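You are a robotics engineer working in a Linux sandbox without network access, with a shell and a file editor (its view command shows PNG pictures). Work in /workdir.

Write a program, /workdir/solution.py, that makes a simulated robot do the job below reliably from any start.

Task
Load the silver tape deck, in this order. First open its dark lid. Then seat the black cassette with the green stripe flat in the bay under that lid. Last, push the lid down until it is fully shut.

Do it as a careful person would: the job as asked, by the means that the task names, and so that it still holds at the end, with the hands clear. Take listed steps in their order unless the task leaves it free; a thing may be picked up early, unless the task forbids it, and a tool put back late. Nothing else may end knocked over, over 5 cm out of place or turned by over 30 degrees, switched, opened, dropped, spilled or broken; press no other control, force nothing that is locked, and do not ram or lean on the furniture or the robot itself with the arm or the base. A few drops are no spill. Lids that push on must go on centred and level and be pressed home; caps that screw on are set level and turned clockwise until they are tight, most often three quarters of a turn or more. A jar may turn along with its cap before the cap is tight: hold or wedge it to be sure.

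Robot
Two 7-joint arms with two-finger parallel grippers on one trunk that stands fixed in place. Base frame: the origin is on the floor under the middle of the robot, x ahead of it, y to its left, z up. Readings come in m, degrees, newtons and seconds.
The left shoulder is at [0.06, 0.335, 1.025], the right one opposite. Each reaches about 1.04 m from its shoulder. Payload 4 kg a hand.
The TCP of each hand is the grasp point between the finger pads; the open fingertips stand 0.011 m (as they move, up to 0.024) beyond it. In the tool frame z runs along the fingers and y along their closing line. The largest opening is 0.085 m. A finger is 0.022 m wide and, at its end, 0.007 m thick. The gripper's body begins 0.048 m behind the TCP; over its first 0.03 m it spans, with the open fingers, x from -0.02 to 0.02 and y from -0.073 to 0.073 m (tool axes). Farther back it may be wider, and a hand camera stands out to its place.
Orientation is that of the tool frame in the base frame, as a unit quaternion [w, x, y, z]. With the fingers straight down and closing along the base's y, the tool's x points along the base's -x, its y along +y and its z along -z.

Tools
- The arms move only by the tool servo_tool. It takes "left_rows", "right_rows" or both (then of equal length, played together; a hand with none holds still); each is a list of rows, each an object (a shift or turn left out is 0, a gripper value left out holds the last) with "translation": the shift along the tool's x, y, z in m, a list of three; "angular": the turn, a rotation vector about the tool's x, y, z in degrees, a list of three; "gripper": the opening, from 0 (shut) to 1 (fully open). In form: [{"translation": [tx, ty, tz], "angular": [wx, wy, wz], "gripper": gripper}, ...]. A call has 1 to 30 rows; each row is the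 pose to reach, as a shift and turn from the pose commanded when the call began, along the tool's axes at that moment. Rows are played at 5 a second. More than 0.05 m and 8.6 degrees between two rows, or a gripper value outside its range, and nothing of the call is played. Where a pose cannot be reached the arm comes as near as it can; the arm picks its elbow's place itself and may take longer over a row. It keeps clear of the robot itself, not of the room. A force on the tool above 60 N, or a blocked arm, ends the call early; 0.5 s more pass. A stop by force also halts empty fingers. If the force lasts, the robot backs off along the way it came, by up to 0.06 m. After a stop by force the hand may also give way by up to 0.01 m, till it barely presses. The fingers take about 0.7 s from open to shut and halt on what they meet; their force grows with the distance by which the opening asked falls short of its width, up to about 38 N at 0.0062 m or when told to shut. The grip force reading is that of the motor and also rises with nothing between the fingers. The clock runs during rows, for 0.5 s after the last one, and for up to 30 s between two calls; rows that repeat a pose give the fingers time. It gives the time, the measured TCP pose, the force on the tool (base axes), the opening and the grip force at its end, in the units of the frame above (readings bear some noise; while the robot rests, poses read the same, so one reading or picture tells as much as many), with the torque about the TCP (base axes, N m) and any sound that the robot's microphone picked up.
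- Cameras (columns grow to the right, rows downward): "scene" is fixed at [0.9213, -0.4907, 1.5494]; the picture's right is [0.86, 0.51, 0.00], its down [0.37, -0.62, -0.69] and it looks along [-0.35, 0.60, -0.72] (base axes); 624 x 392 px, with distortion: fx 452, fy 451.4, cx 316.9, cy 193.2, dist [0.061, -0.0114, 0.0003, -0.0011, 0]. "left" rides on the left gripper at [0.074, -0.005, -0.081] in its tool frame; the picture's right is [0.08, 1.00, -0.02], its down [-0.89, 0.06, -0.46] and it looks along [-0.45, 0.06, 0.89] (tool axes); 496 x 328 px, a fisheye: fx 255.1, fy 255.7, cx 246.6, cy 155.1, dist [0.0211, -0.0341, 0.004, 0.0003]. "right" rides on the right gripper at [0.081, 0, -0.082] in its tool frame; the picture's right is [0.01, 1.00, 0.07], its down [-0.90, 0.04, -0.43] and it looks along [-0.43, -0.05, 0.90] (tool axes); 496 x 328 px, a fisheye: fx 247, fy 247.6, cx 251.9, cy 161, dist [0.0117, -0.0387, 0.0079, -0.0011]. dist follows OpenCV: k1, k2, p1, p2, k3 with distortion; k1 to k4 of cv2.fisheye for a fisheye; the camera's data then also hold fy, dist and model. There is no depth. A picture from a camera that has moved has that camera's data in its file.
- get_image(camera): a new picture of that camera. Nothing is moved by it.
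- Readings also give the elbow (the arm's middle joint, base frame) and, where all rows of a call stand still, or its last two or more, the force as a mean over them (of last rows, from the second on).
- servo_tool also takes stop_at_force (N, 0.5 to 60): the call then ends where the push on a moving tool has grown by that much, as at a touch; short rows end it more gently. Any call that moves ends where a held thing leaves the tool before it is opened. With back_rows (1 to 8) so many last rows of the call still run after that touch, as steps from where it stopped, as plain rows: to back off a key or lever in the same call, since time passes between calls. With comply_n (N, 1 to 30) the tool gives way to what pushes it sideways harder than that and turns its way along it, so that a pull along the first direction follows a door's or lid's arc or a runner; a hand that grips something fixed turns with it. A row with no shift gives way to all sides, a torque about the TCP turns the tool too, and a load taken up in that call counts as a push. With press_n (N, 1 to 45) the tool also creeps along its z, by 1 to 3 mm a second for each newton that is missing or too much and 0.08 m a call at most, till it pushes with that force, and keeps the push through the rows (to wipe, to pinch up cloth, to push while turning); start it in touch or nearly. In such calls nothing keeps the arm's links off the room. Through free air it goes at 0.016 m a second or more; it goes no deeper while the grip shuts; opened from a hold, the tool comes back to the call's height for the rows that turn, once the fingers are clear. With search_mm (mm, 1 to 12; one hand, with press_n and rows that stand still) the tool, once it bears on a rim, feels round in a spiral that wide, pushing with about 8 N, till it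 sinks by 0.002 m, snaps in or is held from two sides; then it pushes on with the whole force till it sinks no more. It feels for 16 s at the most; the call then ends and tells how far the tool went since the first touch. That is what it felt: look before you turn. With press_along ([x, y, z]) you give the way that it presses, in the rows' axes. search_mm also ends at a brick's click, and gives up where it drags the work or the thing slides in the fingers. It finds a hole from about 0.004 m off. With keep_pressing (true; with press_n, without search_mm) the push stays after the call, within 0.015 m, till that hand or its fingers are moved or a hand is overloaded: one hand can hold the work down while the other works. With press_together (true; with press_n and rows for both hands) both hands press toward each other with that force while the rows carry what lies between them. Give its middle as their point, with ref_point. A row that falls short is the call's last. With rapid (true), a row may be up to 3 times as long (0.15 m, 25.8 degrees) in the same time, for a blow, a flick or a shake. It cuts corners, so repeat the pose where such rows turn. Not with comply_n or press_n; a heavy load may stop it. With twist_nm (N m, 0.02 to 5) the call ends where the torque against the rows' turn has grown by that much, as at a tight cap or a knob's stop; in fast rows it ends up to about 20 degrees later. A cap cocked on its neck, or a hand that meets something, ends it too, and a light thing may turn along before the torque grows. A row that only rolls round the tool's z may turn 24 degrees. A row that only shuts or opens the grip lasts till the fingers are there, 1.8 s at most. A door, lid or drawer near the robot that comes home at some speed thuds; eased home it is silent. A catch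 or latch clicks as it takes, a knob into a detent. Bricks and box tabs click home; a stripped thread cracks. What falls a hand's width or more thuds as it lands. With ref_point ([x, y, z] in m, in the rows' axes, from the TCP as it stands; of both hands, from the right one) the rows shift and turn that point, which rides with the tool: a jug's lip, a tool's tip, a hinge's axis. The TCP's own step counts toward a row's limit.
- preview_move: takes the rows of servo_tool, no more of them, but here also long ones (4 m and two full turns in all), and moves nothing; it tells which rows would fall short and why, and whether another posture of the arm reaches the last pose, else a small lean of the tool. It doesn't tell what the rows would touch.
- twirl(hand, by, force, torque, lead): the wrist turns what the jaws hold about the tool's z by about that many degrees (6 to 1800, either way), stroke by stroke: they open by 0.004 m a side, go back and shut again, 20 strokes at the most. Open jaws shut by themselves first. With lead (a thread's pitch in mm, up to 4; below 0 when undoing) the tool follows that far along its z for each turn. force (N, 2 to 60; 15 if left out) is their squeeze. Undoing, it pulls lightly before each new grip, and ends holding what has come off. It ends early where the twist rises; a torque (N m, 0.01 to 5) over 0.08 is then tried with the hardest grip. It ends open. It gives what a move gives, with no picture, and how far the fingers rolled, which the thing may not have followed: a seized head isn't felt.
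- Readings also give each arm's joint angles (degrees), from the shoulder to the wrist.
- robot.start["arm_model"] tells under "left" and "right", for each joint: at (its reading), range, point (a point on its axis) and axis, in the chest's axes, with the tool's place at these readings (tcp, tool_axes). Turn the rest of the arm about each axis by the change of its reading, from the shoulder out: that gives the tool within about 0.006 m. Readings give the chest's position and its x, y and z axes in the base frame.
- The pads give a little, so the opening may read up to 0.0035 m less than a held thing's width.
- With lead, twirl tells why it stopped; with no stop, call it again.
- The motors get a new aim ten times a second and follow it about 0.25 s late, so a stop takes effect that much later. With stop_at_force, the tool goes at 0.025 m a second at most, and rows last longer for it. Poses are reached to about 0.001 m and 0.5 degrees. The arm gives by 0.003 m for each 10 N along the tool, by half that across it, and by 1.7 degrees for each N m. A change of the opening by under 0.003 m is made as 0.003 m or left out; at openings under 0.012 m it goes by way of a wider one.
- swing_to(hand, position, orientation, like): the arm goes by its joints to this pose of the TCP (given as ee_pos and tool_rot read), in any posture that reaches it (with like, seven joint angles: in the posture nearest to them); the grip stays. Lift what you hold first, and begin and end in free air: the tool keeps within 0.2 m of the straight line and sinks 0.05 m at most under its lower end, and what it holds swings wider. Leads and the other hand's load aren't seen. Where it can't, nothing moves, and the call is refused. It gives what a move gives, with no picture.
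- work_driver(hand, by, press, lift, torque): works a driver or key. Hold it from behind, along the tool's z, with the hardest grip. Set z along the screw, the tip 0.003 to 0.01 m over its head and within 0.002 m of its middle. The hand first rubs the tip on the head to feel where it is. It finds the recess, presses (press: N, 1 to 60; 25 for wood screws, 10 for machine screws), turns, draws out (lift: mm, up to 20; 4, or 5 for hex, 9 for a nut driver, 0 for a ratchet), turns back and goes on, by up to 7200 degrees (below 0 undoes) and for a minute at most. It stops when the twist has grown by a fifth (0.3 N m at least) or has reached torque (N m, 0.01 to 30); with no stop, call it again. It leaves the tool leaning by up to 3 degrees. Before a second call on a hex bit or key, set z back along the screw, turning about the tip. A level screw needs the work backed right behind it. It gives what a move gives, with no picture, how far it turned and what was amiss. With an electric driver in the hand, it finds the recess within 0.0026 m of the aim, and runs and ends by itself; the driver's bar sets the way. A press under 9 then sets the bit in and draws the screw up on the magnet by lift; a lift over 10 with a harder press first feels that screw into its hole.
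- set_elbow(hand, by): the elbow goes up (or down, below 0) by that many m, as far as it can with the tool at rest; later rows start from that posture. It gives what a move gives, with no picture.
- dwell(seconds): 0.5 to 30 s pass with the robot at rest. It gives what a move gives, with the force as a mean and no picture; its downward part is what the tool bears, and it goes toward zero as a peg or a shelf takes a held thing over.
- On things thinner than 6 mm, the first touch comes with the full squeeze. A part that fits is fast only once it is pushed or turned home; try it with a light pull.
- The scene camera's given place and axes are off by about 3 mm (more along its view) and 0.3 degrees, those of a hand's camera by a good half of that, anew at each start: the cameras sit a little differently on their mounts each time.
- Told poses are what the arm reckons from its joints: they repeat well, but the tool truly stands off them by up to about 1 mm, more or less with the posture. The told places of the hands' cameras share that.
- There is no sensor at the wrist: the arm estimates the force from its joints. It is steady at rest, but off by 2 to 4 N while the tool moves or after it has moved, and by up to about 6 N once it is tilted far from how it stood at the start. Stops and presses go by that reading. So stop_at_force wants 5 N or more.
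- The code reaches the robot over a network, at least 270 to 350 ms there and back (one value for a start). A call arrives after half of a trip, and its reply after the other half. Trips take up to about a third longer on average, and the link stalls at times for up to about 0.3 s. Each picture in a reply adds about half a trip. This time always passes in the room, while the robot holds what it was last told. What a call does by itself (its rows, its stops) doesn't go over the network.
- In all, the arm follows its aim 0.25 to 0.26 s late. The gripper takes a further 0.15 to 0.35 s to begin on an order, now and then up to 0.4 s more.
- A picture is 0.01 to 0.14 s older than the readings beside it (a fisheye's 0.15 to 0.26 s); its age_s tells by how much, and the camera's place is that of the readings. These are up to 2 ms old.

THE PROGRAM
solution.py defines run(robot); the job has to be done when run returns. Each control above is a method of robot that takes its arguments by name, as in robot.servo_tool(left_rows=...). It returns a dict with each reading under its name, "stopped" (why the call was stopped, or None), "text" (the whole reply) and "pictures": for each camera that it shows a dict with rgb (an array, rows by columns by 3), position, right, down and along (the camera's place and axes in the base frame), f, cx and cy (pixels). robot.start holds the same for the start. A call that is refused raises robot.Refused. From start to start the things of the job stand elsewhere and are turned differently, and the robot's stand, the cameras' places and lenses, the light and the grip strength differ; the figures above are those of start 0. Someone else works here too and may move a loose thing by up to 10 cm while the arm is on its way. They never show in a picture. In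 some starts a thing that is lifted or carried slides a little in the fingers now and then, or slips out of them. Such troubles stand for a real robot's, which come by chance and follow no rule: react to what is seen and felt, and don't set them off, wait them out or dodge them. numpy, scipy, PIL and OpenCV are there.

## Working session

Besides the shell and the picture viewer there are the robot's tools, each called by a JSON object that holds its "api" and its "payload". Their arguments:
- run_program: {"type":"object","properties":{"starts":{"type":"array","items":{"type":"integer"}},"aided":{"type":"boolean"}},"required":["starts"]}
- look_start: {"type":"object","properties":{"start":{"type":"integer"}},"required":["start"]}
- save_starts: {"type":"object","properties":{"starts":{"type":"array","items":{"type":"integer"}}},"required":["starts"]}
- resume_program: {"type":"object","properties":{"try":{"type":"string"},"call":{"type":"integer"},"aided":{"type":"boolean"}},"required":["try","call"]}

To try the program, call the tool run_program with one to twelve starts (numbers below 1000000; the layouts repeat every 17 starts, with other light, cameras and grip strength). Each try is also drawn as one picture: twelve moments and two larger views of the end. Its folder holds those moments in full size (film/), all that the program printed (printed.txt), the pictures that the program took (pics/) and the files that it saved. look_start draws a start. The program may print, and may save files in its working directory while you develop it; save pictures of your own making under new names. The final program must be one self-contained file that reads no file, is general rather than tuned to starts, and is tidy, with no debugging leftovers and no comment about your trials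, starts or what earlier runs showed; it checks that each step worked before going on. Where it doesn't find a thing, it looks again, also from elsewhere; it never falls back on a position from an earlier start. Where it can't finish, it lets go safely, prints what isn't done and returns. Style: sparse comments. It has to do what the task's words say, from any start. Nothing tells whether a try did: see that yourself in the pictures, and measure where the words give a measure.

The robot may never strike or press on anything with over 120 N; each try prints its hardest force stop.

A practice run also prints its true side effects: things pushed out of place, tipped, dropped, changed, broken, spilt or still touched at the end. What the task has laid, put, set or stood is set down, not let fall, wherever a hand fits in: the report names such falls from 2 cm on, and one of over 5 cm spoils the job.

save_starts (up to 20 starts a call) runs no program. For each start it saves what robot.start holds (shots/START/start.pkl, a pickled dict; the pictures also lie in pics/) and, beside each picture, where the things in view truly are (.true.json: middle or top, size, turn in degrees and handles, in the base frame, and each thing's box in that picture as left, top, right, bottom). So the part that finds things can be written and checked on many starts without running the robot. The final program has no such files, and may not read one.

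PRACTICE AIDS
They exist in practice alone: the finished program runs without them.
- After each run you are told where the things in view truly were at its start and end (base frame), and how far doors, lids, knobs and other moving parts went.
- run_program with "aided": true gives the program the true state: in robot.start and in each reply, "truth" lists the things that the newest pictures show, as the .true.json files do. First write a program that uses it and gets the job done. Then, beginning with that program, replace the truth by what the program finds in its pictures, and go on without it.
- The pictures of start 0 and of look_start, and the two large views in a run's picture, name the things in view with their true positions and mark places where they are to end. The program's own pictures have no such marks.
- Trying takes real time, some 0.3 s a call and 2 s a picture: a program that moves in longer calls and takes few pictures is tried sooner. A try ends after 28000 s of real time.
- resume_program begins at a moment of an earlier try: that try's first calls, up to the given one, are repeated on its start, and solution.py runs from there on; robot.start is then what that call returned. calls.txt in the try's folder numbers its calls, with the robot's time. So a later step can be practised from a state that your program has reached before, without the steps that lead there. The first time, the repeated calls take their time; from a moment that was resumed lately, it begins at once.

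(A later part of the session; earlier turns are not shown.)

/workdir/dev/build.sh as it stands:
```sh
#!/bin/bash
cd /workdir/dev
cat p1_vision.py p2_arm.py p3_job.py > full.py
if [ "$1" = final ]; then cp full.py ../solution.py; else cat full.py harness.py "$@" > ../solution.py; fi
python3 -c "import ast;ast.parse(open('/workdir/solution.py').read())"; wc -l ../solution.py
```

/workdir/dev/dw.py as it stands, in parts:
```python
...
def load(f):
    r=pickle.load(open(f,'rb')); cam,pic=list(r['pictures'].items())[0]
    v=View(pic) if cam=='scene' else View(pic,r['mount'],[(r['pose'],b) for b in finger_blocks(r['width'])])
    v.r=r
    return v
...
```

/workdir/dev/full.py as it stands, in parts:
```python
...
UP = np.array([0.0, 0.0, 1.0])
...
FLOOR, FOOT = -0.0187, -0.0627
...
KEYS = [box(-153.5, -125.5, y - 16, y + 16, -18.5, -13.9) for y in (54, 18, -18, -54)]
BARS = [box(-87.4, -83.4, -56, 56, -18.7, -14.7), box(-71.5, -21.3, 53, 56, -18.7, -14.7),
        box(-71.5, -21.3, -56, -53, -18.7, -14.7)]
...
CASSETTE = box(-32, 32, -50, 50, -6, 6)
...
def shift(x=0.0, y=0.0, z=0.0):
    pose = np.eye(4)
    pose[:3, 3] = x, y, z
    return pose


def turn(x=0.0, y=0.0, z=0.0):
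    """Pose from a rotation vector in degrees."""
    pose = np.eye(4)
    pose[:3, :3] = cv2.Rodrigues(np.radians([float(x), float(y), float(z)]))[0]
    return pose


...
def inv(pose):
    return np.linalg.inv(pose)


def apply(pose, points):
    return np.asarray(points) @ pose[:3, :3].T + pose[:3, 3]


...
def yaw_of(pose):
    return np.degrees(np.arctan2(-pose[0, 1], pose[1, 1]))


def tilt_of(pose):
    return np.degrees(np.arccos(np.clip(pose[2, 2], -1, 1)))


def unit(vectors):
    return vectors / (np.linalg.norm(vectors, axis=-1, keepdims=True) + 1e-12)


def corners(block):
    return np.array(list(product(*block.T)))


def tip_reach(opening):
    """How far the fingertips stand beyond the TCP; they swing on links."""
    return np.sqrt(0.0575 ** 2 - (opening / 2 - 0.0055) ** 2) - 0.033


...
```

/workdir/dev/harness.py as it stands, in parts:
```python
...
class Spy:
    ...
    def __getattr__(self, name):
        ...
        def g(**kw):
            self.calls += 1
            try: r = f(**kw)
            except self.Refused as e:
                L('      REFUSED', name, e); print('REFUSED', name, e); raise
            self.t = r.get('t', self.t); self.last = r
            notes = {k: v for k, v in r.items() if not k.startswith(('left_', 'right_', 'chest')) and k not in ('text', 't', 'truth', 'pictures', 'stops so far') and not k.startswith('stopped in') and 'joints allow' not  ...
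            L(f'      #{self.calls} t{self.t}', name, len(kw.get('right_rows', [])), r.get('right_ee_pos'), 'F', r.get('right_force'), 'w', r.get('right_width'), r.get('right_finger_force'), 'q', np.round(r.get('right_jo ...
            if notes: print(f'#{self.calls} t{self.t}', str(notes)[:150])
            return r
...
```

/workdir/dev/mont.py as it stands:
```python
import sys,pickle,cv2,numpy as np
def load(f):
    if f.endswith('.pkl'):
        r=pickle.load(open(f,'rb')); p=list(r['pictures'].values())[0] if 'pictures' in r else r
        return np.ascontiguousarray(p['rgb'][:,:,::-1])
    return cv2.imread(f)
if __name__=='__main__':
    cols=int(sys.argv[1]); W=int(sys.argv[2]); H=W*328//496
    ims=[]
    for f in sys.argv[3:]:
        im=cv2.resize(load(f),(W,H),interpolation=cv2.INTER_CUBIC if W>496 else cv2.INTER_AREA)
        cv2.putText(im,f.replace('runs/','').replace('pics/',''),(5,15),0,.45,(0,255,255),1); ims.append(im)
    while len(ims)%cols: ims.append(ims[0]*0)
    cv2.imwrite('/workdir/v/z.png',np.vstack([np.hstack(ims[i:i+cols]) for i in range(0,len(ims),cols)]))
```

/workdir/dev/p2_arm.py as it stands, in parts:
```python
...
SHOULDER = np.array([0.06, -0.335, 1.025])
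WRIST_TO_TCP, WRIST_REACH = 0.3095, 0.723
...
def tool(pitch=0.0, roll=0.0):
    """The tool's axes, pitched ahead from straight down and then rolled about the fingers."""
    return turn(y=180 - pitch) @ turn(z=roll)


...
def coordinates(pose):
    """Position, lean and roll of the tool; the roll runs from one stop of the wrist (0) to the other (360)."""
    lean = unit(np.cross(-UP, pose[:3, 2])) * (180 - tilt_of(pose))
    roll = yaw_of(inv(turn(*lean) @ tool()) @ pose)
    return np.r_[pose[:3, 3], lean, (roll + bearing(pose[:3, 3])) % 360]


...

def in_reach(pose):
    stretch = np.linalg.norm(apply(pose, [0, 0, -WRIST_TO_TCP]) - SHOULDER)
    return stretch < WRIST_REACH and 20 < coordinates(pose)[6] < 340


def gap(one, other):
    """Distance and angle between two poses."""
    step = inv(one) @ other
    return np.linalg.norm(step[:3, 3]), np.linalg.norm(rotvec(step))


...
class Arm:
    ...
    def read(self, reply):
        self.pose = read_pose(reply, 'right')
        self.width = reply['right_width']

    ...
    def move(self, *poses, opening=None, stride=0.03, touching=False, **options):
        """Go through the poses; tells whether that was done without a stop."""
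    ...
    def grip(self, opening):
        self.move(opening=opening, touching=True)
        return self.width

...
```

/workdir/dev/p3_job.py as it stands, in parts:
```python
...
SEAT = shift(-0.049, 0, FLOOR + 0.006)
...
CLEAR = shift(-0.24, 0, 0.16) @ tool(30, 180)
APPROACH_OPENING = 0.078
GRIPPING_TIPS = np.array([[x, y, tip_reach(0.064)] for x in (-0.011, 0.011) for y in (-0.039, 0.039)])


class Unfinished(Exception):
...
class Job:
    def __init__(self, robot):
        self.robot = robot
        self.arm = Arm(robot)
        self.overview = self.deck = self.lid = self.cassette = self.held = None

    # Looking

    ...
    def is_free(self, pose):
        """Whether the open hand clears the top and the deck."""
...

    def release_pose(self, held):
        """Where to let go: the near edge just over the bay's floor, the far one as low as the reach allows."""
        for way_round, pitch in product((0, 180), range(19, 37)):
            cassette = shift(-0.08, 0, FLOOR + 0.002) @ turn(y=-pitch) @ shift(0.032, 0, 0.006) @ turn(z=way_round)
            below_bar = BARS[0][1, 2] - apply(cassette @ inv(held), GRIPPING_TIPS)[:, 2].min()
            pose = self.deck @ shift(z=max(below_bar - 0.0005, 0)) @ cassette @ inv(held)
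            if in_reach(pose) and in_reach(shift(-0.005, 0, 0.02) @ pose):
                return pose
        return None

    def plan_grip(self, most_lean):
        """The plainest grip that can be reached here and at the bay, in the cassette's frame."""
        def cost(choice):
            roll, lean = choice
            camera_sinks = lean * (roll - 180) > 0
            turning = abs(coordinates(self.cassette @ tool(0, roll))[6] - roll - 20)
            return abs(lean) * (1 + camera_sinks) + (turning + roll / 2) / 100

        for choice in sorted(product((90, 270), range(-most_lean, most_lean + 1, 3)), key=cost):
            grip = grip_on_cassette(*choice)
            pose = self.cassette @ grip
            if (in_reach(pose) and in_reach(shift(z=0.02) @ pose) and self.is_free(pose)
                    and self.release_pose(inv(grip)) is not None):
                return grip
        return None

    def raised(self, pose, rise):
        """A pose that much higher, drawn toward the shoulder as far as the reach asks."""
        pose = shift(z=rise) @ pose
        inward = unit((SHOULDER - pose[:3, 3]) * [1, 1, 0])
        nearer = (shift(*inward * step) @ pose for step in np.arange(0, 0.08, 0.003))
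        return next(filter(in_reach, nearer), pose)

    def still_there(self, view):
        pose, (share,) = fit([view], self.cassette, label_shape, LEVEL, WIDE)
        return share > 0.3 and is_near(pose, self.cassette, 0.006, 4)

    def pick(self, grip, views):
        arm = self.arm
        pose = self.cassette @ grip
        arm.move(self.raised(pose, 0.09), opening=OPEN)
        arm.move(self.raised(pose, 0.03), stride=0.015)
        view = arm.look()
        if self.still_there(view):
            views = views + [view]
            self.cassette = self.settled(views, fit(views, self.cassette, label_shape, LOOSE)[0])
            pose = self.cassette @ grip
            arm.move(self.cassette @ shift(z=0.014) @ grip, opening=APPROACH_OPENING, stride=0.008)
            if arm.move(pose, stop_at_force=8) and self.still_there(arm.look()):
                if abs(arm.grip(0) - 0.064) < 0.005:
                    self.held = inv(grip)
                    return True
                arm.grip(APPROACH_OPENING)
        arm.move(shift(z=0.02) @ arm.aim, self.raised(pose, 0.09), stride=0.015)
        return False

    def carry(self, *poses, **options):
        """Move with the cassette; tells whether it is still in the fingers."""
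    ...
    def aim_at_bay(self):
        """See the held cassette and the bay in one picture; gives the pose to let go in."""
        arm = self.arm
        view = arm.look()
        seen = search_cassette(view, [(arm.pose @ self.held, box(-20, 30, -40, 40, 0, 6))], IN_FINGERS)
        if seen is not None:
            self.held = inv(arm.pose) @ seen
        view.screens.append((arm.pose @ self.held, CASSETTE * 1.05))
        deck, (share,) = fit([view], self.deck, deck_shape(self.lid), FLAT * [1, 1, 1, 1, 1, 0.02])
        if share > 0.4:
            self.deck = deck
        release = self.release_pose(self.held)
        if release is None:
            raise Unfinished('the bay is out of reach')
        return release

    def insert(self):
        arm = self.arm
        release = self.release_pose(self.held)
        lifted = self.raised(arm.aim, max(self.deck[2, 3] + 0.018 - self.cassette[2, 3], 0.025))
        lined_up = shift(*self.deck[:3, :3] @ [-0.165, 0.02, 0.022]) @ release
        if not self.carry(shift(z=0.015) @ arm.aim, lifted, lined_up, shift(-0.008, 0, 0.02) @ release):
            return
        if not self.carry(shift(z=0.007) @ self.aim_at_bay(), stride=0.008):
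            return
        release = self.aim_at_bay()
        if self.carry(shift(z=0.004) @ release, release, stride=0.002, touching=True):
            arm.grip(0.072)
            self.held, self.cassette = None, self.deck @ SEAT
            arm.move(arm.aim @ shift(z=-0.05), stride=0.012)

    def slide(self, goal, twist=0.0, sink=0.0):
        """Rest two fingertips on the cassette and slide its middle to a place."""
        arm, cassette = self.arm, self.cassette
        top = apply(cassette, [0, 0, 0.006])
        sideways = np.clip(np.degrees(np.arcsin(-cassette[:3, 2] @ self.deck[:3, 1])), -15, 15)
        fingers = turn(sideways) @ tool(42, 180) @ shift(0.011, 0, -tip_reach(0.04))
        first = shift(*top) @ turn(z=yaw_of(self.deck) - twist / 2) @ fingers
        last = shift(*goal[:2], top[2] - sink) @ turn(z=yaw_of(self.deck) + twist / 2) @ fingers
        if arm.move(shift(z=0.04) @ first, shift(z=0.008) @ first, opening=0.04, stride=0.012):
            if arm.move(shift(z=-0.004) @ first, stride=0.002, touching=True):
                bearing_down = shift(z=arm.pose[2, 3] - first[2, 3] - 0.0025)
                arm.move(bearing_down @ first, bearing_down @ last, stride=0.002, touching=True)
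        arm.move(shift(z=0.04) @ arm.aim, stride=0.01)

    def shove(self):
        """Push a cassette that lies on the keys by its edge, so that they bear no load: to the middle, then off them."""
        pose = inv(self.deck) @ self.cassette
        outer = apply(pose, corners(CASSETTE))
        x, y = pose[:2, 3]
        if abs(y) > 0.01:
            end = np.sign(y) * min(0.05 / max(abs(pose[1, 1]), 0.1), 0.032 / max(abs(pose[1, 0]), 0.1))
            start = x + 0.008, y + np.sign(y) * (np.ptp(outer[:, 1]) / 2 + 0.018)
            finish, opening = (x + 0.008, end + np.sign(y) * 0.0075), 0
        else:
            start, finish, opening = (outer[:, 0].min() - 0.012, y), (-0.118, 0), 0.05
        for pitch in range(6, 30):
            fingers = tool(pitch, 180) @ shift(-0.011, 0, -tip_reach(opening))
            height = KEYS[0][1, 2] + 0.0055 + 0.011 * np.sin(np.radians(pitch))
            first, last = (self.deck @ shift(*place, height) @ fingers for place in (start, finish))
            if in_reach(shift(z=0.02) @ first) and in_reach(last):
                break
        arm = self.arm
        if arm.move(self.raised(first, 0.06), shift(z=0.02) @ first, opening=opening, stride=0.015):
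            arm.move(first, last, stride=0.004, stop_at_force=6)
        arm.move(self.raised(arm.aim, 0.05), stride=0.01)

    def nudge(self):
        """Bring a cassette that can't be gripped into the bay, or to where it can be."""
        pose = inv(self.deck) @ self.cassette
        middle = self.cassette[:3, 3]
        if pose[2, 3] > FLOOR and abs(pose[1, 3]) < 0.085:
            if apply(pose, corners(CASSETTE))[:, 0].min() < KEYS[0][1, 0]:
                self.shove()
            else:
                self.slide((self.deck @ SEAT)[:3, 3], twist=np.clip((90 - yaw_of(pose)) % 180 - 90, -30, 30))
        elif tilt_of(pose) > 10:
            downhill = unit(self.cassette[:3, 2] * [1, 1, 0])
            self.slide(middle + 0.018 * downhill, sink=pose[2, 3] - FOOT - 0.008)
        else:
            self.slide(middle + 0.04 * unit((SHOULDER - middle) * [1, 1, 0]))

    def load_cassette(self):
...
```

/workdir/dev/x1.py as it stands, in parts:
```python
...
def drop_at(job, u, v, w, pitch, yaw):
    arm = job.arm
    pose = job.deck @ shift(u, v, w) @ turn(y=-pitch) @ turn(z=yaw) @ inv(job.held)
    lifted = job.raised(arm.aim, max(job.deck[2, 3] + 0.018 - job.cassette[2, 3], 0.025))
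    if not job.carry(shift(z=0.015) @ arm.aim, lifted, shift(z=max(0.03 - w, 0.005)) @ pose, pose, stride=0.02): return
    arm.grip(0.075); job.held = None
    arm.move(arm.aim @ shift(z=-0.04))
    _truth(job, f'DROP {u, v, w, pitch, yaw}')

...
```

{"api": "run_program", "payload": {"starts": [0,13], "aided": true}}

```text
start 0: the program ran to its end; ended at 479 s after 262 calls; force stops 0; side effects: tape miller tipped; picture: runs/012_start0/film.png
truly, at the start (base frame, m): tape deck lid middle [0.893, -0.084, 0.863], turned to -0.0 degrees (shut 0.0, open 100.0); cassette tape middle [0.664, 0.018, 0.807], turned 171.0 degrees; tape deck bay top [0.897, -0.084, 0.845], turned -87.0 degrees; yellow label record middle [0.653, 0.193, 0.802], turned 0.0 degrees; cassette tape middle [0.678, -0.166, 0.807], turned -95.0 degrees; red label record middle [0.642, 0.403, 0.802], turned 32.0 degrees; record player start key middle [0.786, 0.211, 0.867], slid to -0.0 (shut 0.0, open 0.002); lid middle [0.772, -0.332, 0.891], turned 92.0 degrees; record player stop key middle [0.788, 0.161, 0.867], slid to -0.0 (shut 0.0, open 0.002)
truly, at the end (base frame, m): tape deck lid middle [0.952, -0.081, 0.916], turned to 96.8 degrees (shut 0.0, open 100.0); cassette tape middle [0.827, -0.089, 0.856], turned -87.0 degrees; tape deck bay top [0.897, -0.084, 0.845], turned -87.0 degrees; tape deck play key middle [0.805, -0.071, 0.848], slid to -0.0 (shut 0.0, open 0.003); tape deck fast forward key middle [0.807, -0.107, 0.848], slid to -0.0 (shut 0.0, open 0.003); tape deck rewind key middle [0.803, -0.035, 0.848], slid to -0.0 (shut 0.0, open 0.003); tape deck stop key middle [0.809, -0.143, 0.848], slid to -0.0 (shut 0.0, open 0.003); cassette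 tape middle [0.678, -0.166, 0.807], turned -95.0 degrees; lid middle [0.772, -0.332, 0.891], turned 92.0 degrees; tape deck middle [0.914, -0.083, 0.831], turned -87.0 degrees; pill bottle middle [0.772, -0.332, 0.849], turned 92.0 degrees; record player stop key middle [0.788, 0.161, 0.867], slid to -0.0 (shut 0.0, open 0.002); record player start key middle [0.786, 0.211, 0.867], slid to -0.0 (shut 0.0, open 0.002); archive bench slide top drawer middle [0.78, -0.11, 0.674], slid to 0.0 (shut 0.0, open 0.368); slide scanner power switch middle [0.894, -0.354, 0.861], slid to 0.0 (shut 0.0, open 0.014); yellow label record middle [0.653, 0.193, 0.802], turned 0.0 degrees
truly, parts that move: tape deck lid turns from 0 (shut) to 100 (open) degrees: -0 at the start, -0 to 96.8 on the way, 96.8 at the end; record player start key slides from 0 (shut) to 2 (open) mm: -0 at the start, -0 to -0 on the way, -0 at the end; record player stop key slides from 0 (shut) to 2 (open) mm: -0 at the start, -0 to -0 on the way, -0 at the end; tape deck play key slides from 0 (shut) to 3 (open) mm: -0 at the start, -0 to -0 on the way, -0 at the end; tape deck fast forward key slides from 0 (shut) to 3 (open) mm: -0 at the start, -0 to -0 on the way, -0 at the end; tape deck rewind key slides from 0 (shut) to 3 (open) mm: -0 at the start, -0 to -0 on the way, -0 at the end; tape deck stop key slides from 0 (shut) to 3 (open) mm: -0 at the start, -0 to -0 on the way, -0 at the end; archive bench slide top drawer slides from 0 (shut) to 368 (open) mm: 0 at the start, 0 to 0 on the way, 0 at the end
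 lies on the row's line, as 
SHOVED true rel [-118.1   -2.4   -8.4] yaw 0 tilt 171
#147 t315.9 {'stopped': "stopped in row 11 (right hand): the force on the tool changed by as much as was asked; the commanded pose now lies on the row's line, as 
SHOVED true rel [-118.1   -2.4   -8.4] yaw 0 tilt 171
#156 t335.5 {'stopped': "stopped in row 10 (right hand): the force on the tool changed by as much as was asked; the commanded pose now lies on the row's line, as 
SHOVED true rel [-118.1   -2.4   -8.4] yaw 0 tilt 171
#165 t355.2 {'stopped': "stopped in row 12 (right hand): the force on the tool changed by as much as was asked; the commanded pose now lies on the row's line, as 
SHOVED true rel [-118.1   -2.4   -8.4] yaw 0 tilt 171
#174 t374.7 {'stopped': "stopped in row 11 (right hand): the force on the tool changed by as much as was asked; the commanded pose now lies on the row's line, as 
SHOVED true rel [-118.1   -2.4   -8.4] yaw 0 tilt 171
#183 t394.2 {'stopped': "stopped in row 11 (right hand): the force on the tool changed by as much as was asked; the commanded pose now lies on the row's line, as 
SHOVED true rel [-118.1   -2.4   -8.4] yaw 0 tilt 171
#192 t413.7 {'stopped': "stopped in row 11 (right hand): the force on the tool changed by as much as was asked; the commanded pose now lies on the row's line, as 
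SHOVED true rel [-118.1   -2.4   -8.4] yaw 0 tilt 171
#201 t433.3 {'stopped': "stopped in row 11 (right hand): the force on the tool changed by as much as was asked; the commanded pose now lies on the row's line, as 
SHOVED true rel [-118.    -1.4   -8.4] yaw 0 tilt 171
#210 t452.9 {'stopped': "stopped in row 12 (right hand): the force on the tool changed by as much as was asked; the commanded pose now lies on the row's line, as 
SHOVED true rel [-118.    -1.4   -8.4] yaw 0 tilt 171
#219 t472.3 {'stopped': "stopped in row 10 (right hand): the force on the tool changed by as much as was asked; the commanded pose now lies on the row's line, as 
SHOVED true rel [-118.    -1.4   -8.4] yaw 0 tilt 171
Stopped, as the cassette could not be seated. Not done: seat the cassette, shut the lid.
lift_tab push_lid_ is_seated- pick+ is_seated- pick+ is_seated- shove is_seated- shove is_seated- shove is_seated- shove is_seated- shove is_seated- shove is_seated- shove is_seated- shove is_seated- shove is_seated- shove is_seated- shove is_seated- shove is_seated- shove is_seated- shove is_seated- shove is_seated- shove is_seated- shove is_seated- shove t 478.9 pics 71

start 13: the program crashed; ended at 163 s after 81 calls; force stops 0; side effects: tape miller tipped; tape miller was dropped, not set down; cassette tape was let fall 8 cm into its place; picture: runs/012_start13/film.png
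truly, at the start (base frame, m): tape deck lid middle [0.879, -0.031, 0.861], turned to -0.0 degrees (shut 0.0, open 100.0); cassette tape middle [0.645, 0.09, 0.804], turned 16.0 degrees; tape deck bay top [0.883, -0.03, 0.842], turned -84.0 degrees; yellow label record middle [0.624, 0.233, 0.799], turned 4.0 degrees; record player start key middle [0.755, 0.257, 0.864], slid to -0.0 (shut 0.0, open 0.002); record player stop key middle [0.761, 0.208, 0.864], slid to -0.0 (shut 0.0, open 0.002)
truly, at the end (base frame, m): 
truly, parts that move: tape deck lid turns from 0 (shut) to 100 (open) degrees: -0 at the start, -0 to 97.7 on the way, 97.7 at the end; record player start key slides from 0 (shut) to 2 (open) mm: -0 at the start, -0 to -0 on the way, -0 at the end; record player stop key slides from 0 (shut) to 2 (open) mm: -0 at the start, -0 to -0 on the way, -0 at the end; tape deck fast forward key slides from 0 (shut) to 3 (open) mm: -0 at the start, -0 to -0 on the way, -0 at the end; tape deck play key slides from 0 (shut) to 3 (open) mm: -0 at the start, -0 to -0 on the way, -0 at the end; tape deck stop key slides from 0 (shut) to 3 (open) mm: -0 at the start, -0 to -0 on the way, -0 at the end; tape deck rewind key slides from 0 (shut) to 3 (open) mm: -0 at the start, -0 to -0 on the way, -0 at the end; slide scanner power switch slides from 0 (shut) to 14 (open) mm: 0 at the start, 0 to 0 on the way, 0 at the end
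DROP (-0.185, 0.01, 0.03, 28, 0) true rel [-223.7    7.9  -48.9] yaw 19 tilt 167
SLID true rel [-214.1   14.   -49.9] yaw 18 tilt 169
SLID true rel [-214.1   14.   -49.9] yaw 18 tilt 169
lift_tab push_lid_ is_seated- pick+ is_seated- slide is_seated- slide is_seated- slide t 161.8 pics 21
Traceback (most recent call last):
  File "solution.py", line 1035, in run
    try: (globals().get('experiment') or _run)(spy)
         ~~~~~~~~~~~~~~~~~~~~~~~~~~~~~~~~~~~~~^^^^^
  File "solution.py", line 957, in run
    steps[0][1]()
    ~~~~~~~~~~~^^
  File "solution.py", line 933, in load_cassette
    self.nudge()
    ~~~~~~~~~~^^
  File "solution.py", line 919, in nudge
    self.slide(middle + 0.018 * downhill, sink=pose[2, 3] - FOOT - 0.008)
    ~~~~~~~~~~^^^^^^^^^^^^^^^^^^^^^^^^^^^^^^^^^^^^^^^^^^^^^^^^^^^^^^^^^^^
  File "solution.py", line 1066, in _s
    r = _slide(self, *a, **k); _truth(self, 'SLID'); return r
                               ~~~~~~^^^^^^^^^^^^^^
  File "solution.py", line 1042, in _truth
    t = min(cs, key=lambda t: np.linalg.norm(job.cassette[:3, 3] - t['centre']))
ValueError: min() iterable argument is empty
```

```bash
cd /workdir && head -5 runs/012_start0/printed.txt | cut -c1-120; grep -E 'pic .* left' runs/012_start0/log.txt;  grep -E '^< (measure_cas)' runs/012_start0/log.txt | head -5| sed -E 's/deck .* cas/cas/' | cut -c1-200; grep -E '^< (measure_cas)' runs/012_start13/log.txt | sed -E 's/deck .* cas/cas/' | cut -c1-200; sed -n '/> shove/,/< shove/p' runs/012_start0/log.txt | grep servo | head -6 | cut -c1-130; python3 dev/mont.py 3 496 runs/012_start0/p{12,14,19,25}.pkl runs/012_start13/p{14,15}.pkl
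```

```text
DROP (-0.185, 0.01, 0.03, 28, 0) true rel [-240.3   14.4  -50.4] yaw 28 tilt 173
#57 t120.0 {'heard': 'click'}
DROP (-0.14, 0.02, 0.028, 25, 15) true rel [-135.9   19.6   -7.4] yaw 14 tilt 180
SHOVED true rel [-134.1   -2.5   -7.4] yaw 13 tilt 180
#75 t159.1 {'stopped': "stopped in row 18 (right hand): the force on the tool changed by as much as was asked; the comma
      #38 pic p12 left
< measure_cassette * cas [663.5  17.8 807.8] rel [-275.3  114.3  -56.6] -101.6 tilt 0.0 ERR [-0.5 -0.2  0.8] tilt 0
< measure_cassette * cas [704.  -79.7 814.7] rel [-240.3   14.7  -49.7] 27.7 tilt 6.9 ERR [0.  0.3 0.7] tilt 173
< measure_cassette * cas [807.6 -68.8 857.8] rel [-136.3   19.9   -6.5] 14.2 tilt 0.2 ERR [-0.4  0.2  0.8] tilt 180
< measure_cassette * cas [810.8 -90.8 857.6] rel [-134.3   -2.3   -6.8] 13.3 tilt 0.2 ERR [-0.2  0.2  0.6] tilt 180
< measure_cassette * cas [826.7 -91.6 856.3] rel [-118.5   -4.    -8.1] 0.1 tilt 8.8 ERR [-0.3 -0.6  0.3] tilt 171
< measure_cassette * cas [645.7  89.5 803.1] rel [-271.7  145.3  -56.7] 100.1 tilt 0.0 ERR [ 0.7 -0.5 -0.9] tilt 0
< measure_cassette * cas [708.4 -42.3 810.9] rel [-223.4    7.6  -48.9] 19.3 tilt 13.3 ERR [ 0.4 -0.3 -0.1] tilt 167
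< measure_cassette * cas [717.8 -35.8 811.1] rel [-213.4   13.   -48.8] 17.9 tilt 11.3 ERR [ 0.8 -0.8  1.1] tilt 169
< measure_cassette * cas [718.3 -35.9 809.2] rel [-212.9   12.9  -50.7] 17.5 tilt 10.7 ERR [ 1.3 -0.9 -0.8] tilt 169
      #65 t134.2 servo_tool 10 [0.7928, 0.0048, 0.8986] F [3.0, -1.6, 0.3] w 0.0 29.6 q [ 33  66  26  27 -16  68 -20] 
      #66 t138.2 servo_tool 16 [0.7944, -0.0303, 0.8782] F [1.6, 0.5, -0.3] w 0.0 29.4 q [ 32  63  24  38 -16  60 -16] 
      #67 t140.4 servo_tool 7 [0.7942, -0.03, 0.9289] F [3.6, -1.8, -1.6] w 0.0 29.0 q [ 31  62  24  32 -15  68 -17] 
      #74 t154.7 servo_tool 8 [0.7398, -0.0943, 0.8967] F [2.1, -1.8, 1.6] w 0.0506 0.0 q [ 29  52  19  55 -12  58 -11] 
      #75 t159.1 servo_tool 20 [0.7777, -0.0919, 0.8757] F [0.3, -3.1, 1.2] w 0.0506 0.3 q [ 26  60  18  44 -13  62 -11] {'stopped
      #76 t161.3 servo_tool 7 [0.778, -0.0919, 0.926] F [2.7, -1.5, 0.4] w 0.0506 0.1 q [ 26  58  19  38 -12  69 -12] 
```

View /workdir/v/z.png

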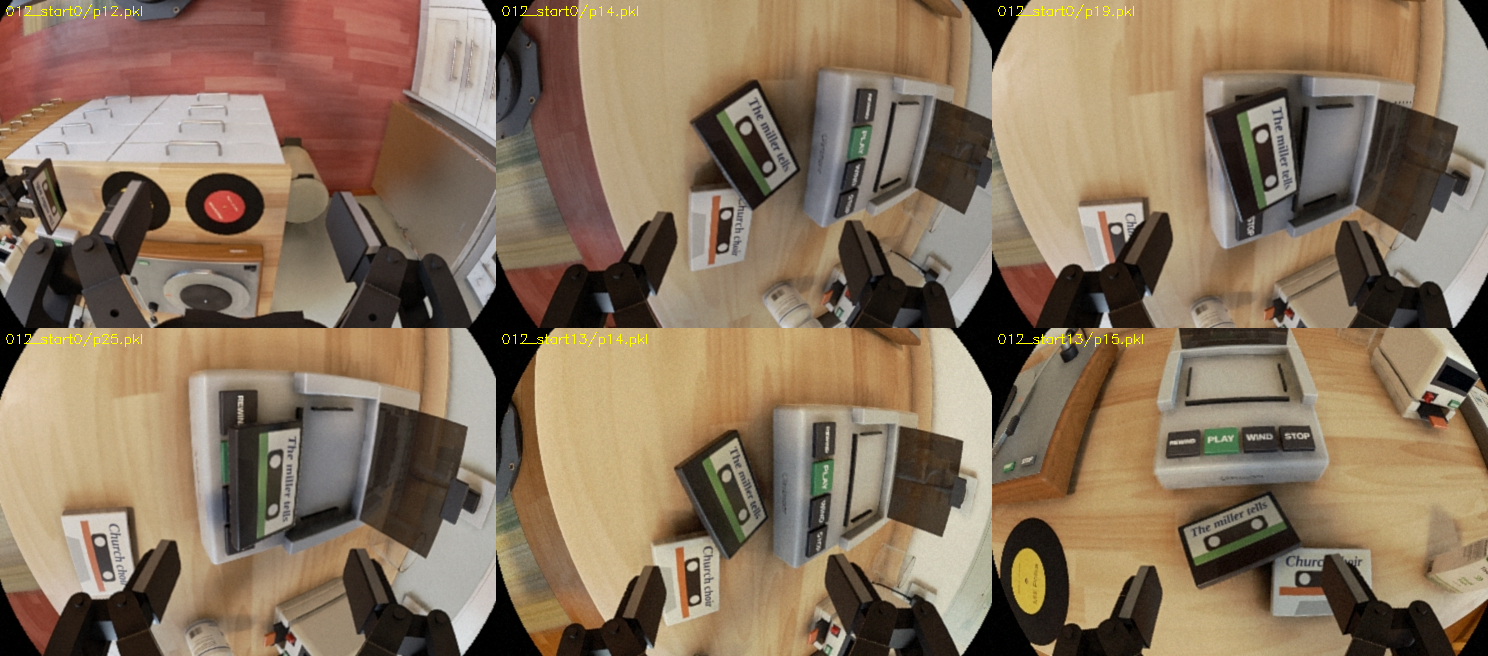

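```bash
cd /workdir/dev && python3 - <<'E'
s=open('p2_arm.py').read()
s=s.replace('''def in_reach(pose):
    stretch = np.linalg.norm(apply(pose, [0, 0, -WRIST_TO_TCP]) - SHOULDER)
    return stretch < WRIST_REACH and 20 < coordinates(pose)[6] < 340
''','''def overreach(pose):
    return np.linalg.norm(apply(pose, [0, 0, -WRIST_TO_TCP]) - SHOULDER) - WRIST_REACH


def in_reach(pose):
    """Whether the arm gets to the pose and a little above it."""
    return max(overreach(pose), overreach(shift(z=0.015) @ pose)) < 0 and 20 < coordinates(pose)[6] < 340


def first_in_reach(poses):
    poses = list(poses)
    return next(filter(in_reach, poses), poses[-1])
''')
s+='''

def raised(pose, rise):
    """A pose that much higher, drawn toward the shoulder as far as the reach asks."""
    inward = unit((SHOULDER - pose[:3, 3]) * [1, 1, 0])
    pose = shift(z=rise) @ pose
    return shift(*inward * 1.1 * max(overreach(pose), 0)) @ pose
'''
a=s.index("\n\ndef raised("); r=s[a:]; s=s[:a]
s=s.replace("\n\ndef gap(",r+"\n\ndef gap(")
open('p2_arm.py','w').write(s)

s=open('p3_job.py').read()
a=s.index("    def raised(self"); b=s.index("    def still_there(")
s=s[:a]+s[b:]
s=s.replace("self.raised(","raised(")
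a=s.index("    def release_pose("); b=s.index("    def plan_grip(")
s=s[:a]+'''    def holding_at(self, held, edge, least_pitch):
        """The tool's pose with the cassette's near edge at a place, its far edge as low as the reach allows."""
        return first_in_reach(self.deck @ shift(*edge) @ turn(y=-pitch) @ shift(0.032, 0, 0.006) @ inv(held)
                              for pitch in range(least_pitch, 42))

    def release_pose(self, held):
        """Where to let go: as near the bay's floor as the fingers get beside its front bar."""
        pose = self.holding_at(held, [-0.08, 0, FLOOR + 0.002], 19)
        below_bar = BARS[0][1, 2] - apply(inv(self.deck) @ pose, GRIPPING_TIPS)[:, 2].min()
        return shift(z=max(below_bar - 0.0005, 0)) @ pose

'''+s[b:]
s=s.replace('''            if (in_reach(pose) and in_reach(shift(z=0.02) @ pose) and self.is_free(pose)
                    and self.release_pose(inv(grip)) is not None):
''','''            if in_reach(pose) and self.is_free(pose) and tilt_of(self.release_pose(inv(grip)) @ inv(grip)) < 35:
''')
s=s.replace('''        release = self.release_pose(self.held)
        if release is None:
            raise Unfinished('the bay is out of reach')
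        return release
''','''        return self.release_pose(self.held)
''')
a=s.index("    def insert(self):"); b=s.index("    def slide(")
s=s[:a]+'''    def insert(self):
        arm = self.arm
        too_near = max(apply(inv(self.deck), self.cassette[:3, 3])[0] + 0.24, 0)
        way = [shift(z=0.014) @ arm.aim]
        if self.cassette[2, 3] < self.deck[2, 3] + FLOOR:
            way.append(raised(shift(*-too_near * self.deck[:3, 0]) @ arm.aim, 0.03))
            way += [self.holding_at(self.held, [x, y, CARRY_HEIGHT], pitch)
                    for x, y, pitch in ((-0.258, 0.02, 0), (-0.205, 0, 0), (-0.15, 0, 7))]
        if not self.carry(*way, self.holding_at(self.held, [-0.084, 0, CARRY_HEIGHT + 0.002], 19)):
            return
        if not self.carry(shift(z=0.005) @ self.aim_at_bay(), stride=0.005):
            return
        release = self.aim_at_bay()
        if self.carry(shift(z=0.004) @ release, release, stride=0.002, touching=True):
            arm.grip(0.072)
            self.held, self.cassette = None, self.deck @ SEAT
            arm.move(arm.aim @ shift(z=-0.05), stride=0.012)

'''+s[b:]
s=s.replace("APPROACH_OPENING = 0.078\n","APPROACH_OPENING = 0.078\nCARRY_HEIGHT = -0.002\n")
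s=s.replace('''            self.held = None
        elif not arrived:''','''            self.held = None
            self.arm.move(raised(self.arm.aim @ shift(z=-0.04), 0), stride=0.012)
        elif not arrived:''')
a=s.index("    def shove(self):"); b=s.index("    def nudge(")
s=s[:a]+'''    def push(self, start, finish, opening, slant=0, side=1):
        """Sweep the fingertips just over the keys: their far side, or with side -1 their near one."""
        arm = self.arm
        for pitch in range(6, 40):
            fingers = turn(z=slant) @ tool(pitch, 180) @ shift(-0.011 * side, 0, -tip_reach(opening))
            height = KEYS[0][1, 2] + (0.006 + 0.011 * np.sin(np.radians(pitch)) if side > 0 else 0.003)
            first, last = (self.deck @ shift(*place, height) @ fingers for place in (start, finish))
            if in_reach(first) and in_reach(last):
                break
        if arm.move(raised(first @ shift(z=-0.06), 0), shift(z=0.015) @ first, opening=opening, stride=0.015):
            arm.move(first, last, stride=0.004, stop_at_force=6)
        arm.move(shift(*0.004 * unit(first[:3, 3] - last[:3, 3])) @ arm.aim)
        arm.move(raised(arm.aim @ shift(z=-0.02), 0.03), stride=0.01)

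    def shove(self):
        """Get the cassette off the keys by pushing at its edges, so that they bear no load."""
        pose = inv(self.deck) @ self.cassette
        outer = apply(pose, corners(CASSETTE))
        x, y = pose[:2, 3]
        dipped_before_bar = pose[0, 2] > 0.07 and x < -0.11
        if dipped_before_bar:
            self.push((outer[:, 0].max() + 0.01, np.clip(y, -0.02, 0.02)), (-0.106, np.clip(y, -0.02, 0.02)), 0.04, side=-1)
        elif abs(y) > 0.008 and x < -0.11:
            half_width = (CASSETTE[1, :2] / np.maximum(np.abs(pose[1, :2]), 0.1)).min()
            self.push((x + 0.008, y + np.sign(y) * (np.ptp(outer[:, 1]) / 2 + 0.018)),
                      (x + 0.008, np.sign(y) * (half_width + 0.009)), 0)
        else:
            # At a slant one corner gets onto the bay's front bar before the keys stop bearing the cassette.
            slant = 16 if yaw_of(pose) % 180 < 90 else -16
            side = -0.032 * np.sin(np.radians(slant))
            self.push((outer[:, 0].min() - 0.016, y + side), (-0.107, side), 0.05, slant)

'''+s[b:]
s=s.replace("elif tilt_of(pose) > 10:","elif tilt_of(pose) > 20:")
s=s.replace("            self.slide(middle + 0.04 * unit((SHOULDER - middle) * [1, 1, 0]))\n","            too_far = overreach(shift(*middle + 0.03 * UP) @ tool())\n            self.slide(middle - self.deck[:3, 0] * np.clip(1.2 * too_far + 0.008, 0.015, 0.06))\n")
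open('p3_job.py','w').write(s)
s=open('x1.py').read()
s=s.replace("job.raised(","raised(").replace("    t = min(cs,","    if not cs: return\n    t = min(cs,")
open('x1.py','w').write(s)
s=open('harness.py').read()
s=s.replace("str(notes)[:150])","str(notes).replace(' (right hand)', '').replace(\"'stopped': \", '')[:55])")
open('harness.py','w').write(s)
E
cat > c1.py <<'E'
DROPS = [(-0.185, 0.01, 0.03, 28, 0), (-0.128, 0.012, 0.018, 22, 0)]
E
./build.sh x1.py c1.py
```

```text
1095 ../solution.py
```

{"api": "run_program", "payload": {"starts": [0,13], "aided": true}}

```text
start 0: the program ran to its end; ended at 495 s after 276 calls; force stops 0; side effects: tape miller tipped; picture: runs/013_start0/film.png
truly, at the start (base frame, m): tape deck lid middle [0.893, -0.084, 0.863], turned to -0.0 degrees (shut 0.0, open 100.0); cassette tape middle [0.664, 0.018, 0.807], turned 171.0 degrees; tape deck bay top [0.897, -0.084, 0.845], turned -87.0 degrees; yellow label record middle [0.653, 0.193, 0.802], turned 0.0 degrees; cassette tape middle [0.678, -0.166, 0.807], turned -95.0 degrees; red label record middle [0.642, 0.403, 0.802], turned 32.0 degrees; record player start key middle [0.786, 0.211, 0.867], slid to -0.0 (shut 0.0, open 0.002); lid middle [0.772, -0.332, 0.891], turned 92.0 degrees; record player stop key middle [0.788, 0.161, 0.867], slid to -0.0 (shut 0.0, open 0.002)
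truly, at the end (base frame, m): tape deck lid middle [0.953, -0.081, 0.916], turned to 96.8 degrees (shut 0.0, open 100.0); cassette tape middle [0.869, -0.081, 0.855], turned -54.0 degrees; tape deck bay top [0.898, -0.083, 0.845], turned -87.0 degrees; tape deck play key middle [0.806, -0.07, 0.848], slid to -0.0 (shut 0.0, open 0.003); tape deck fast forward key middle [0.808, -0.106, 0.848], slid to -0.0 (shut 0.0, open 0.003); tape deck rewind key middle [0.804, -0.034, 0.848], slid to -0.0 (shut 0.0, open 0.003); tape deck stop key middle [0.81, -0.142, 0.848], slid to -0.0 (shut 0.0, open 0.003); cassette tape middle [0.678, -0.166, 0.807], turned -95.0 degrees; lid middle [0.772, -0.332, 0.891], turned 92.0 degrees; tape deck middle [0.915, -0.083, 0.831], turned -87.0 degrees; pill bottle middle [0.772, -0.332, 0.849], turned 92.0 degrees; record player stop key middle [0.788, 0.161, 0.867], slid to -0.0 (shut 0.0, open 0.002); record player start key middle [0.786, 0.211, 0.867], slid to -0.0 (shut 0.0, open 0.002); archive bench slide top drawer middle [0.78, -0.11, 0.674], slid to 0.0 (shut 0.0, open 0.368); slide scanner power switch middle [0.894, -0.354, 0.861], slid to 0.0 (shut 0.0, open 0.014); yellow label record middle [0.653, 0.193, 0.802], turned 0.0 degrees
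truly, parts that move: tape deck lid turns from 0 (shut) to 100 (open) degrees: -0 at the start, -0 to 96.8 on the way, 96.8 at the end; record player start key slides from 0 (shut) to 2 (open) mm: -0 at the start, -0 to -0 on the way, -0 at the end; record player stop key slides from 0 (shut) to 2 (open) mm: -0 at the start, -0 to -0 on the way, -0 at the end; tape deck play key slides from 0 (shut) to 3 (open) mm: -0 at the start, -0 to -0 on the way, -0 at the end; tape deck fast forward key slides from 0 (shut) to 3 (open) mm: -0 at the start, -0 to -0 on the way, -0 at the end; tape deck rewind key slides from 0 (shut) to 3 (open) mm: -0 at the start, -0 to -0 on the way, -0 at the end; tape deck stop key slides from 0 (shut) to 3 (open) mm: -0 at the start, -0 to -0 on the way, -0 at the end; archive bench slide top drawer slides from 0 (shut) to 368 (open) mm: 0 at the start, 0 to 0 on the way, 0 at the end
true rel [-233.4   10.1  -49.5] yaw 2 tilt 172
DROP (-0.128, 0.012, 0.018, 22, 0) true rel [-121.1   13.1   -7.5] yaw 1 tilt 171
SHOVED true rel [-140.1   13.1   -6.5] yaw 0 tilt 180
SHOVED true rel [-137.9   -3.    -6.5] yaw 3 tilt 180
#94 t192.1 {"stopped in row 4: the force on the tool changed by as
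SHOVED true rel [-88.4   6.3  -7.5] yaw 20 tilt 179
#104 t213.9 {"stopped in row 15: the force on the tool changed by a
SHOVED true rel [-83.2   4.8  -7.5] yaw 26 tilt 175
#114 t235.1 {"stopped in row 15: the force on the tool changed by a
SHOVED true rel [-80.4   3.5  -7.5] yaw 30 tilt 175
#124 t256.2 {"stopped in row 15: the force on the tool changed by a
SHOVED true rel [-77.3   3.4  -8.5] yaw 33 tilt 175
#134 t277.1 {"stopped in row 14: the force on the tool changed by a
SHOVED true rel [-77.6   3.3  -8.5] yaw 33 tilt 175
#144 t298.3 {"stopped in row 15: the force on the tool changed by a
SHOVED true rel [-77.3   3.2  -8.5] yaw 33 tilt 175
#154 t319.2 {"stopped in row 15: the force on the tool changed by a
SHOVED true rel [-77.4   3.3  -8.5] yaw 33 tilt 175
#164 t340.4 {"stopped in row 14: the force on the tool changed by a
SHOVED true rel [-76.3   3.2  -8.5] yaw 34 tilt 175
#174 t361.2 {"stopped in row 14: the force on the tool changed by a
SHOVED true rel [-77.4   3.1  -8.5] yaw 33 tilt 175
#184 t382.3 {"stopped in row 15: the force on the tool changed by a
SHOVED true rel [-75.4   4.3  -8.5] yaw 33 tilt 175
#194 t403.3 {"stopped in row 14: the force on the tool changed by a
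SHOVED true rel [-77.4   3.9  -8.5] yaw 33 tilt 175
#204 t424.2 {"stopped in row 14: the force on the tool changed by a
SHOVED true rel [-76.5   3.9  -8.5] yaw 33 tilt 175
#214 t445.3 {"stopped in row 15: the force on the tool changed by a
SHOVED true rel [-76.6   3.7  -8.5] yaw 33 tilt 175
#224 t466.2 {"stopped in row 14: the force on the tool changed by a
SHOVED true rel [-77.5   3.7  -8.5] yaw 33 tilt 175
#234 t487.4 {"stopped in row 14: the force on the tool changed by a
SHOVED true rel [-77.6   3.8  -8.5] yaw 33 tilt 175
Stopped, as the cassette could not be seated. Not done: seat the cassette, shut the lid.
lift_tab push_lid_ is_seated- pick- is_seated- pick+ is_seated- pick+ is_seated- shove is_seated- shove is_seated- shove is_seated- shove is_seated- shove is_seated- shove is_seated- shove is_seated- shove is_seated- shove is_seated- shove is_seated- shove is_seated- shove is_seated- shove is_seated- shove is_seated- shove is_seated- shove is_seated- shove t 495.1 pics 71

start 13: the program ran to its end; ended at 513 s after 279 calls; force stops 0; side effects: tape miller tipped; picture: runs/013_start13/film.png
truly, at the start (base frame, m): tape deck lid middle [0.879, -0.031, 0.861], turned to -0.0 degrees (shut 0.0, open 100.0); cassette tape middle [0.645, 0.09, 0.804], turned 16.0 degrees; tape deck bay top [0.883, -0.03, 0.842], turned -84.0 degrees; yellow label record middle [0.624, 0.233, 0.799], turned 4.0 degrees; record player start key middle [0.755, 0.257, 0.864], slid to -0.0 (shut 0.0, open 0.002); record player stop key middle [0.761, 0.208, 0.864], slid to -0.0 (shut 0.0, open 0.002)
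truly, at the end (base frame, m): tape deck lid middle [0.939, -0.024, 0.913], turned to 97.7 degrees (shut 0.0, open 100.0); cassette tape middle [0.855, -0.028, 0.853], turned -49.0 degrees; tape deck bay top [0.883, -0.03, 0.842], turned -84.0 degrees; tape deck fast forward key middle [0.795, -0.058, 0.845], slid to -0.0 (shut 0.0, open 0.003); tape deck play key middle [0.791, -0.022, 0.845], slid to -0.0 (shut 0.0, open 0.003); tape deck stop key middle [0.799, -0.094, 0.845], slid to -0.0 (shut 0.0, open 0.003); tape deck rewind key middle [0.787, 0.014, 0.845], slid to -0.0 (shut 0.0, open 0.003); cassette tape middle [0.627, -0.148, 0.804], turned -63.0 degrees; tape deck middle [0.9, -0.028, 0.828], turned -84.0 degrees; box of gauze pads middle [0.658, -0.294, 0.851], turned -118.0 degrees; record player stop key middle [0.761, 0.208, 0.864], slid to -0.0 (shut 0.0, open 0.002); record player start key middle [0.755, 0.257, 0.864], slid to -0.0 (shut 0.0, open 0.002); archive bench slide top drawer middle [0.768, -0.063, 0.672], slid to 0.0 (shut 0.0, open 0.368); slide scanner power switch middle [0.895, -0.301, 0.858], slid to 0.0 (shut 0.0, open 0.014); yellow label record middle [0.624, 0.233, 0.799], turned 4.0 degrees; record player tone arm middle [0.917, 0.25, 0.901], turned to -0.0 degrees (shut 0.0, open 4.0)
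truly, parts that move: tape deck lid turns from 0 (shut) to 100 (open) degrees: -0 at the start, -0 to 97.7 on the way, 97.7 at the end; record player start key slides from 0 (shut) to 2 (open) mm: -0 at the start, -0 to -0 on the way, -0 at the end; record player stop key slides from 0 (shut) to 2 (open) mm: -0 at the start, -0 to -0 on the way, -0 at the end; tape deck fast forward key slides from 0 (shut) to 3 (open) mm: -0 at the start, -0 to -0 on the way, -0 at the end; tape deck play key slides from 0 (shut) to 3 (open) mm: -0 at the start, -0 to -0 on the way, -0 at the end; tape deck stop key slides from 0 (shut) to 3 (open) mm: -0 at the start, -0 to -0 on the way, -0 at the end; tape deck rewind key slides from 0 (shut) to 3 (open) mm: -0 at the start, -0 to -0 on the way, -0 at the end; archive bench slide top drawer slides from 0 (shut) to 368 (open) mm: 0 at the start, 0 to 0 on the way, 0 at the end
DROP (-0.185, 0.01, 0.03, 28, 0) true rel [-220.3    1.2  -48.1] yaw 26 tilt 167
SLID true rel [-234.3    1.8  -48.1] yaw 26 tilt 168
SLID true rel [-246.6    0.1  -48.1] yaw 26 tilt 168
SLID true rel [-261.7   -0.2  -48.1] yaw 26 tilt 168
SLID true rel [-275.    -1.7  -48.1] yaw 27 tilt 168
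SLID true rel [-288.1   -2.3  -49.1] yaw 27 tilt 168
DROP (-0.128, 0.012, 0.018, 22, 0) true rel [-127.3   13.9   -5.1] yaw 0 tilt 180
SHOVED true rel [-123.1   -2.6   -5.1] yaw 3 tilt 171
SHOVED true rel [-138.3   -3.    -5.1] yaw 1 tilt 180
#135 t291.4 {"stopped in row 3: the force on the tool changed by as
SHOVED true rel [-86.7   8.4  -6.1] yaw 25 tilt 179
#145 t312.9 {"stopped in row 14: the force on the tool changed by a
SHOVED true rel [-84.8   8.5  -6.1] yaw 28 tilt 179
#155 t334.3 {"stopped in row 16: the force on the tool changed by a
SHOVED true rel [-80.8   7.2  -6.1] yaw 33 tilt 175
#165 t355.6 {"stopped in row 15: the force on the tool changed by a
SHOVED true rel [-80.    6.9  -6.1] yaw 33 tilt 175
#175 t377.0 {"stopped in row 15: the force on the tool changed by a
SHOVED true rel [-77.8   6.6  -6.1] yaw 35 tilt 175
#185 t398.2 {"stopped in row 14: the force on the tool changed by a
SHOVED true rel [-76.8   6.4  -6.1] yaw 36 tilt 175
#195 t419.6 {"stopped in row 14: the force on the tool changed by a
SHOVED true rel [-77.9   6.3  -6.1] yaw 36 tilt 175
#205 t440.8 {"stopped in row 14: the force on the tool changed by a
SHOVED true rel [-78.    6.6  -6.1] yaw 36 tilt 175
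#215 t462.0 {"stopped in row 14: the force on the tool changed by a
SHOVED true rel [-78.1   6.6  -6.1] yaw 35 tilt 175
#225 t483.3 {"stopped in row 15: the force on the tool changed by a
SHOVED true rel [-77.    6.4  -6.1] yaw 35 tilt 175
#235 t504.9 {"stopped in row 15: the force on the tool changed by a
SHOVED true rel [-77.3   6.1  -6.1] yaw 35 tilt 175
Stopped, as the cassette could not be seated. Not done: seat the cassette, shut the lid.
lift_tab push_lid_ is_seated- pick+ is_seated- slide is_seated- slide is_seated- slide is_seated- slide is_seated- slide is_seated- pick+ is_seated- shove is_seated- shove is_seated- shove is_seated- shove is_seated- shove is_seated- shove is_seated- shove is_seated- shove is_seated- shove is_seated- shove is_seated- shove is_seated- shove is_seated- shove t 512.7 pics 70
```

```bash
cd /workdir && grep -E '#(9[2-6]|10[3-5]) ' runs/013_start0/log.txt | cut -c1-120; grep -E '^< (measure_cas|pick)' runs/013_start0/log.txt | head -4| sed -E 's/deck .* cas/cas/' | cut -c1-170; grep -B3 '#103 ' runs/013_start0/log.txt | head -0; grep pic runs/013_start0/log.txt | grep -E '#(9[0-9]|10[0-9]) ' | tr -d '\n'; python3 dev/mont.py 3 496 runs/013_start0/p{31,32}.pkl runs/013_start13/p13.pkl
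```

```text
      #92 t185.6 servo_tool 9 [0.7427, -0.1089, 0.8908] F [1.9, -1.7, 1.6] w 0.0499 0.1 q [ 28  52  24  59 -24  55  15] 
      #93 t190.5 servo_tool 20 [0.8046, -0.103, 0.8763] F [1.3, -2.2, 0.5] w 0.0499 0.1 q [ 23  62  24  38 -24  64  12] 
      #94 t192.1 servo_tool 6 [0.8112, -0.1034, 0.8769] F [0.3, -2.2, -1.5] w 0.0499 0.8 q [ 22  64  24  35 -24  66  11]
      #95 t193.6 servo_tool 2 [0.8065, -0.1032, 0.8757] F [2.5, -1.9, -0.3] w 0.0499 0.1 q [ 23  63  24  37 -24  64  11]
      #96 t195.6 servo_tool 6 [0.8009, -0.1043, 0.9249] F [2.1, -2.2, -0.9] w 0.0499 0.0 q [ 23  60  24  34 -23  70  10]
      #103 t210.1 servo_tool 9 [0.7788, -0.0989, 0.8908] F [1.8, -2.6, 0.1] w 0.0499 0.1 q [ 25  58  23  46 -24  61  13]
      #104 t213.9 servo_tool 17 [0.8121, -0.1019, 0.8751] F [2.4, -2.4, -0.6] w 0.0499 0.0 q [ 22  65  23  33 -24  67  1
      #105 t215.1 servo_tool 2 [0.809, -0.1, 0.8759] F [3.7, -1.9, -1.1] w 0.0499 0.0 q [ 23  64  23  34 -24  66  10] 
< measure_cassette * cas [664.   17.5 805.6] rel [-275.8  114.1  -57.8] -101.5 tilt 0.0 ERR [ 0.  -0.5 -1.4] tilt 0
< pick False cas [664.   17.5 805.6] rel [-275.8  114.1  -57.8] -101.5 tilt 0.0 ERR [ 0.  68.5 -1.4] tilt 0
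< measure_cassette * cas [663.8 -50.8 807.1] rel [-279.7   45.9  -56.4] -103.9 tilt 0.0 ERR [-0.2  0.2  0.1] tilt 0
< pick True cas [663.9 -51.  806.9] rel [-279.6   45.7  -56.6] -103.9 tilt 0.0 ERR [-0.  -0.3 -0.3] tilt 0 held [ 0.  -0.  13.5] [-0.  0.]
      #91 pic p29 right      #98 pic p30 right      #100 pic p31 right      #102 pic p32 right      #108 pic p33 right
```

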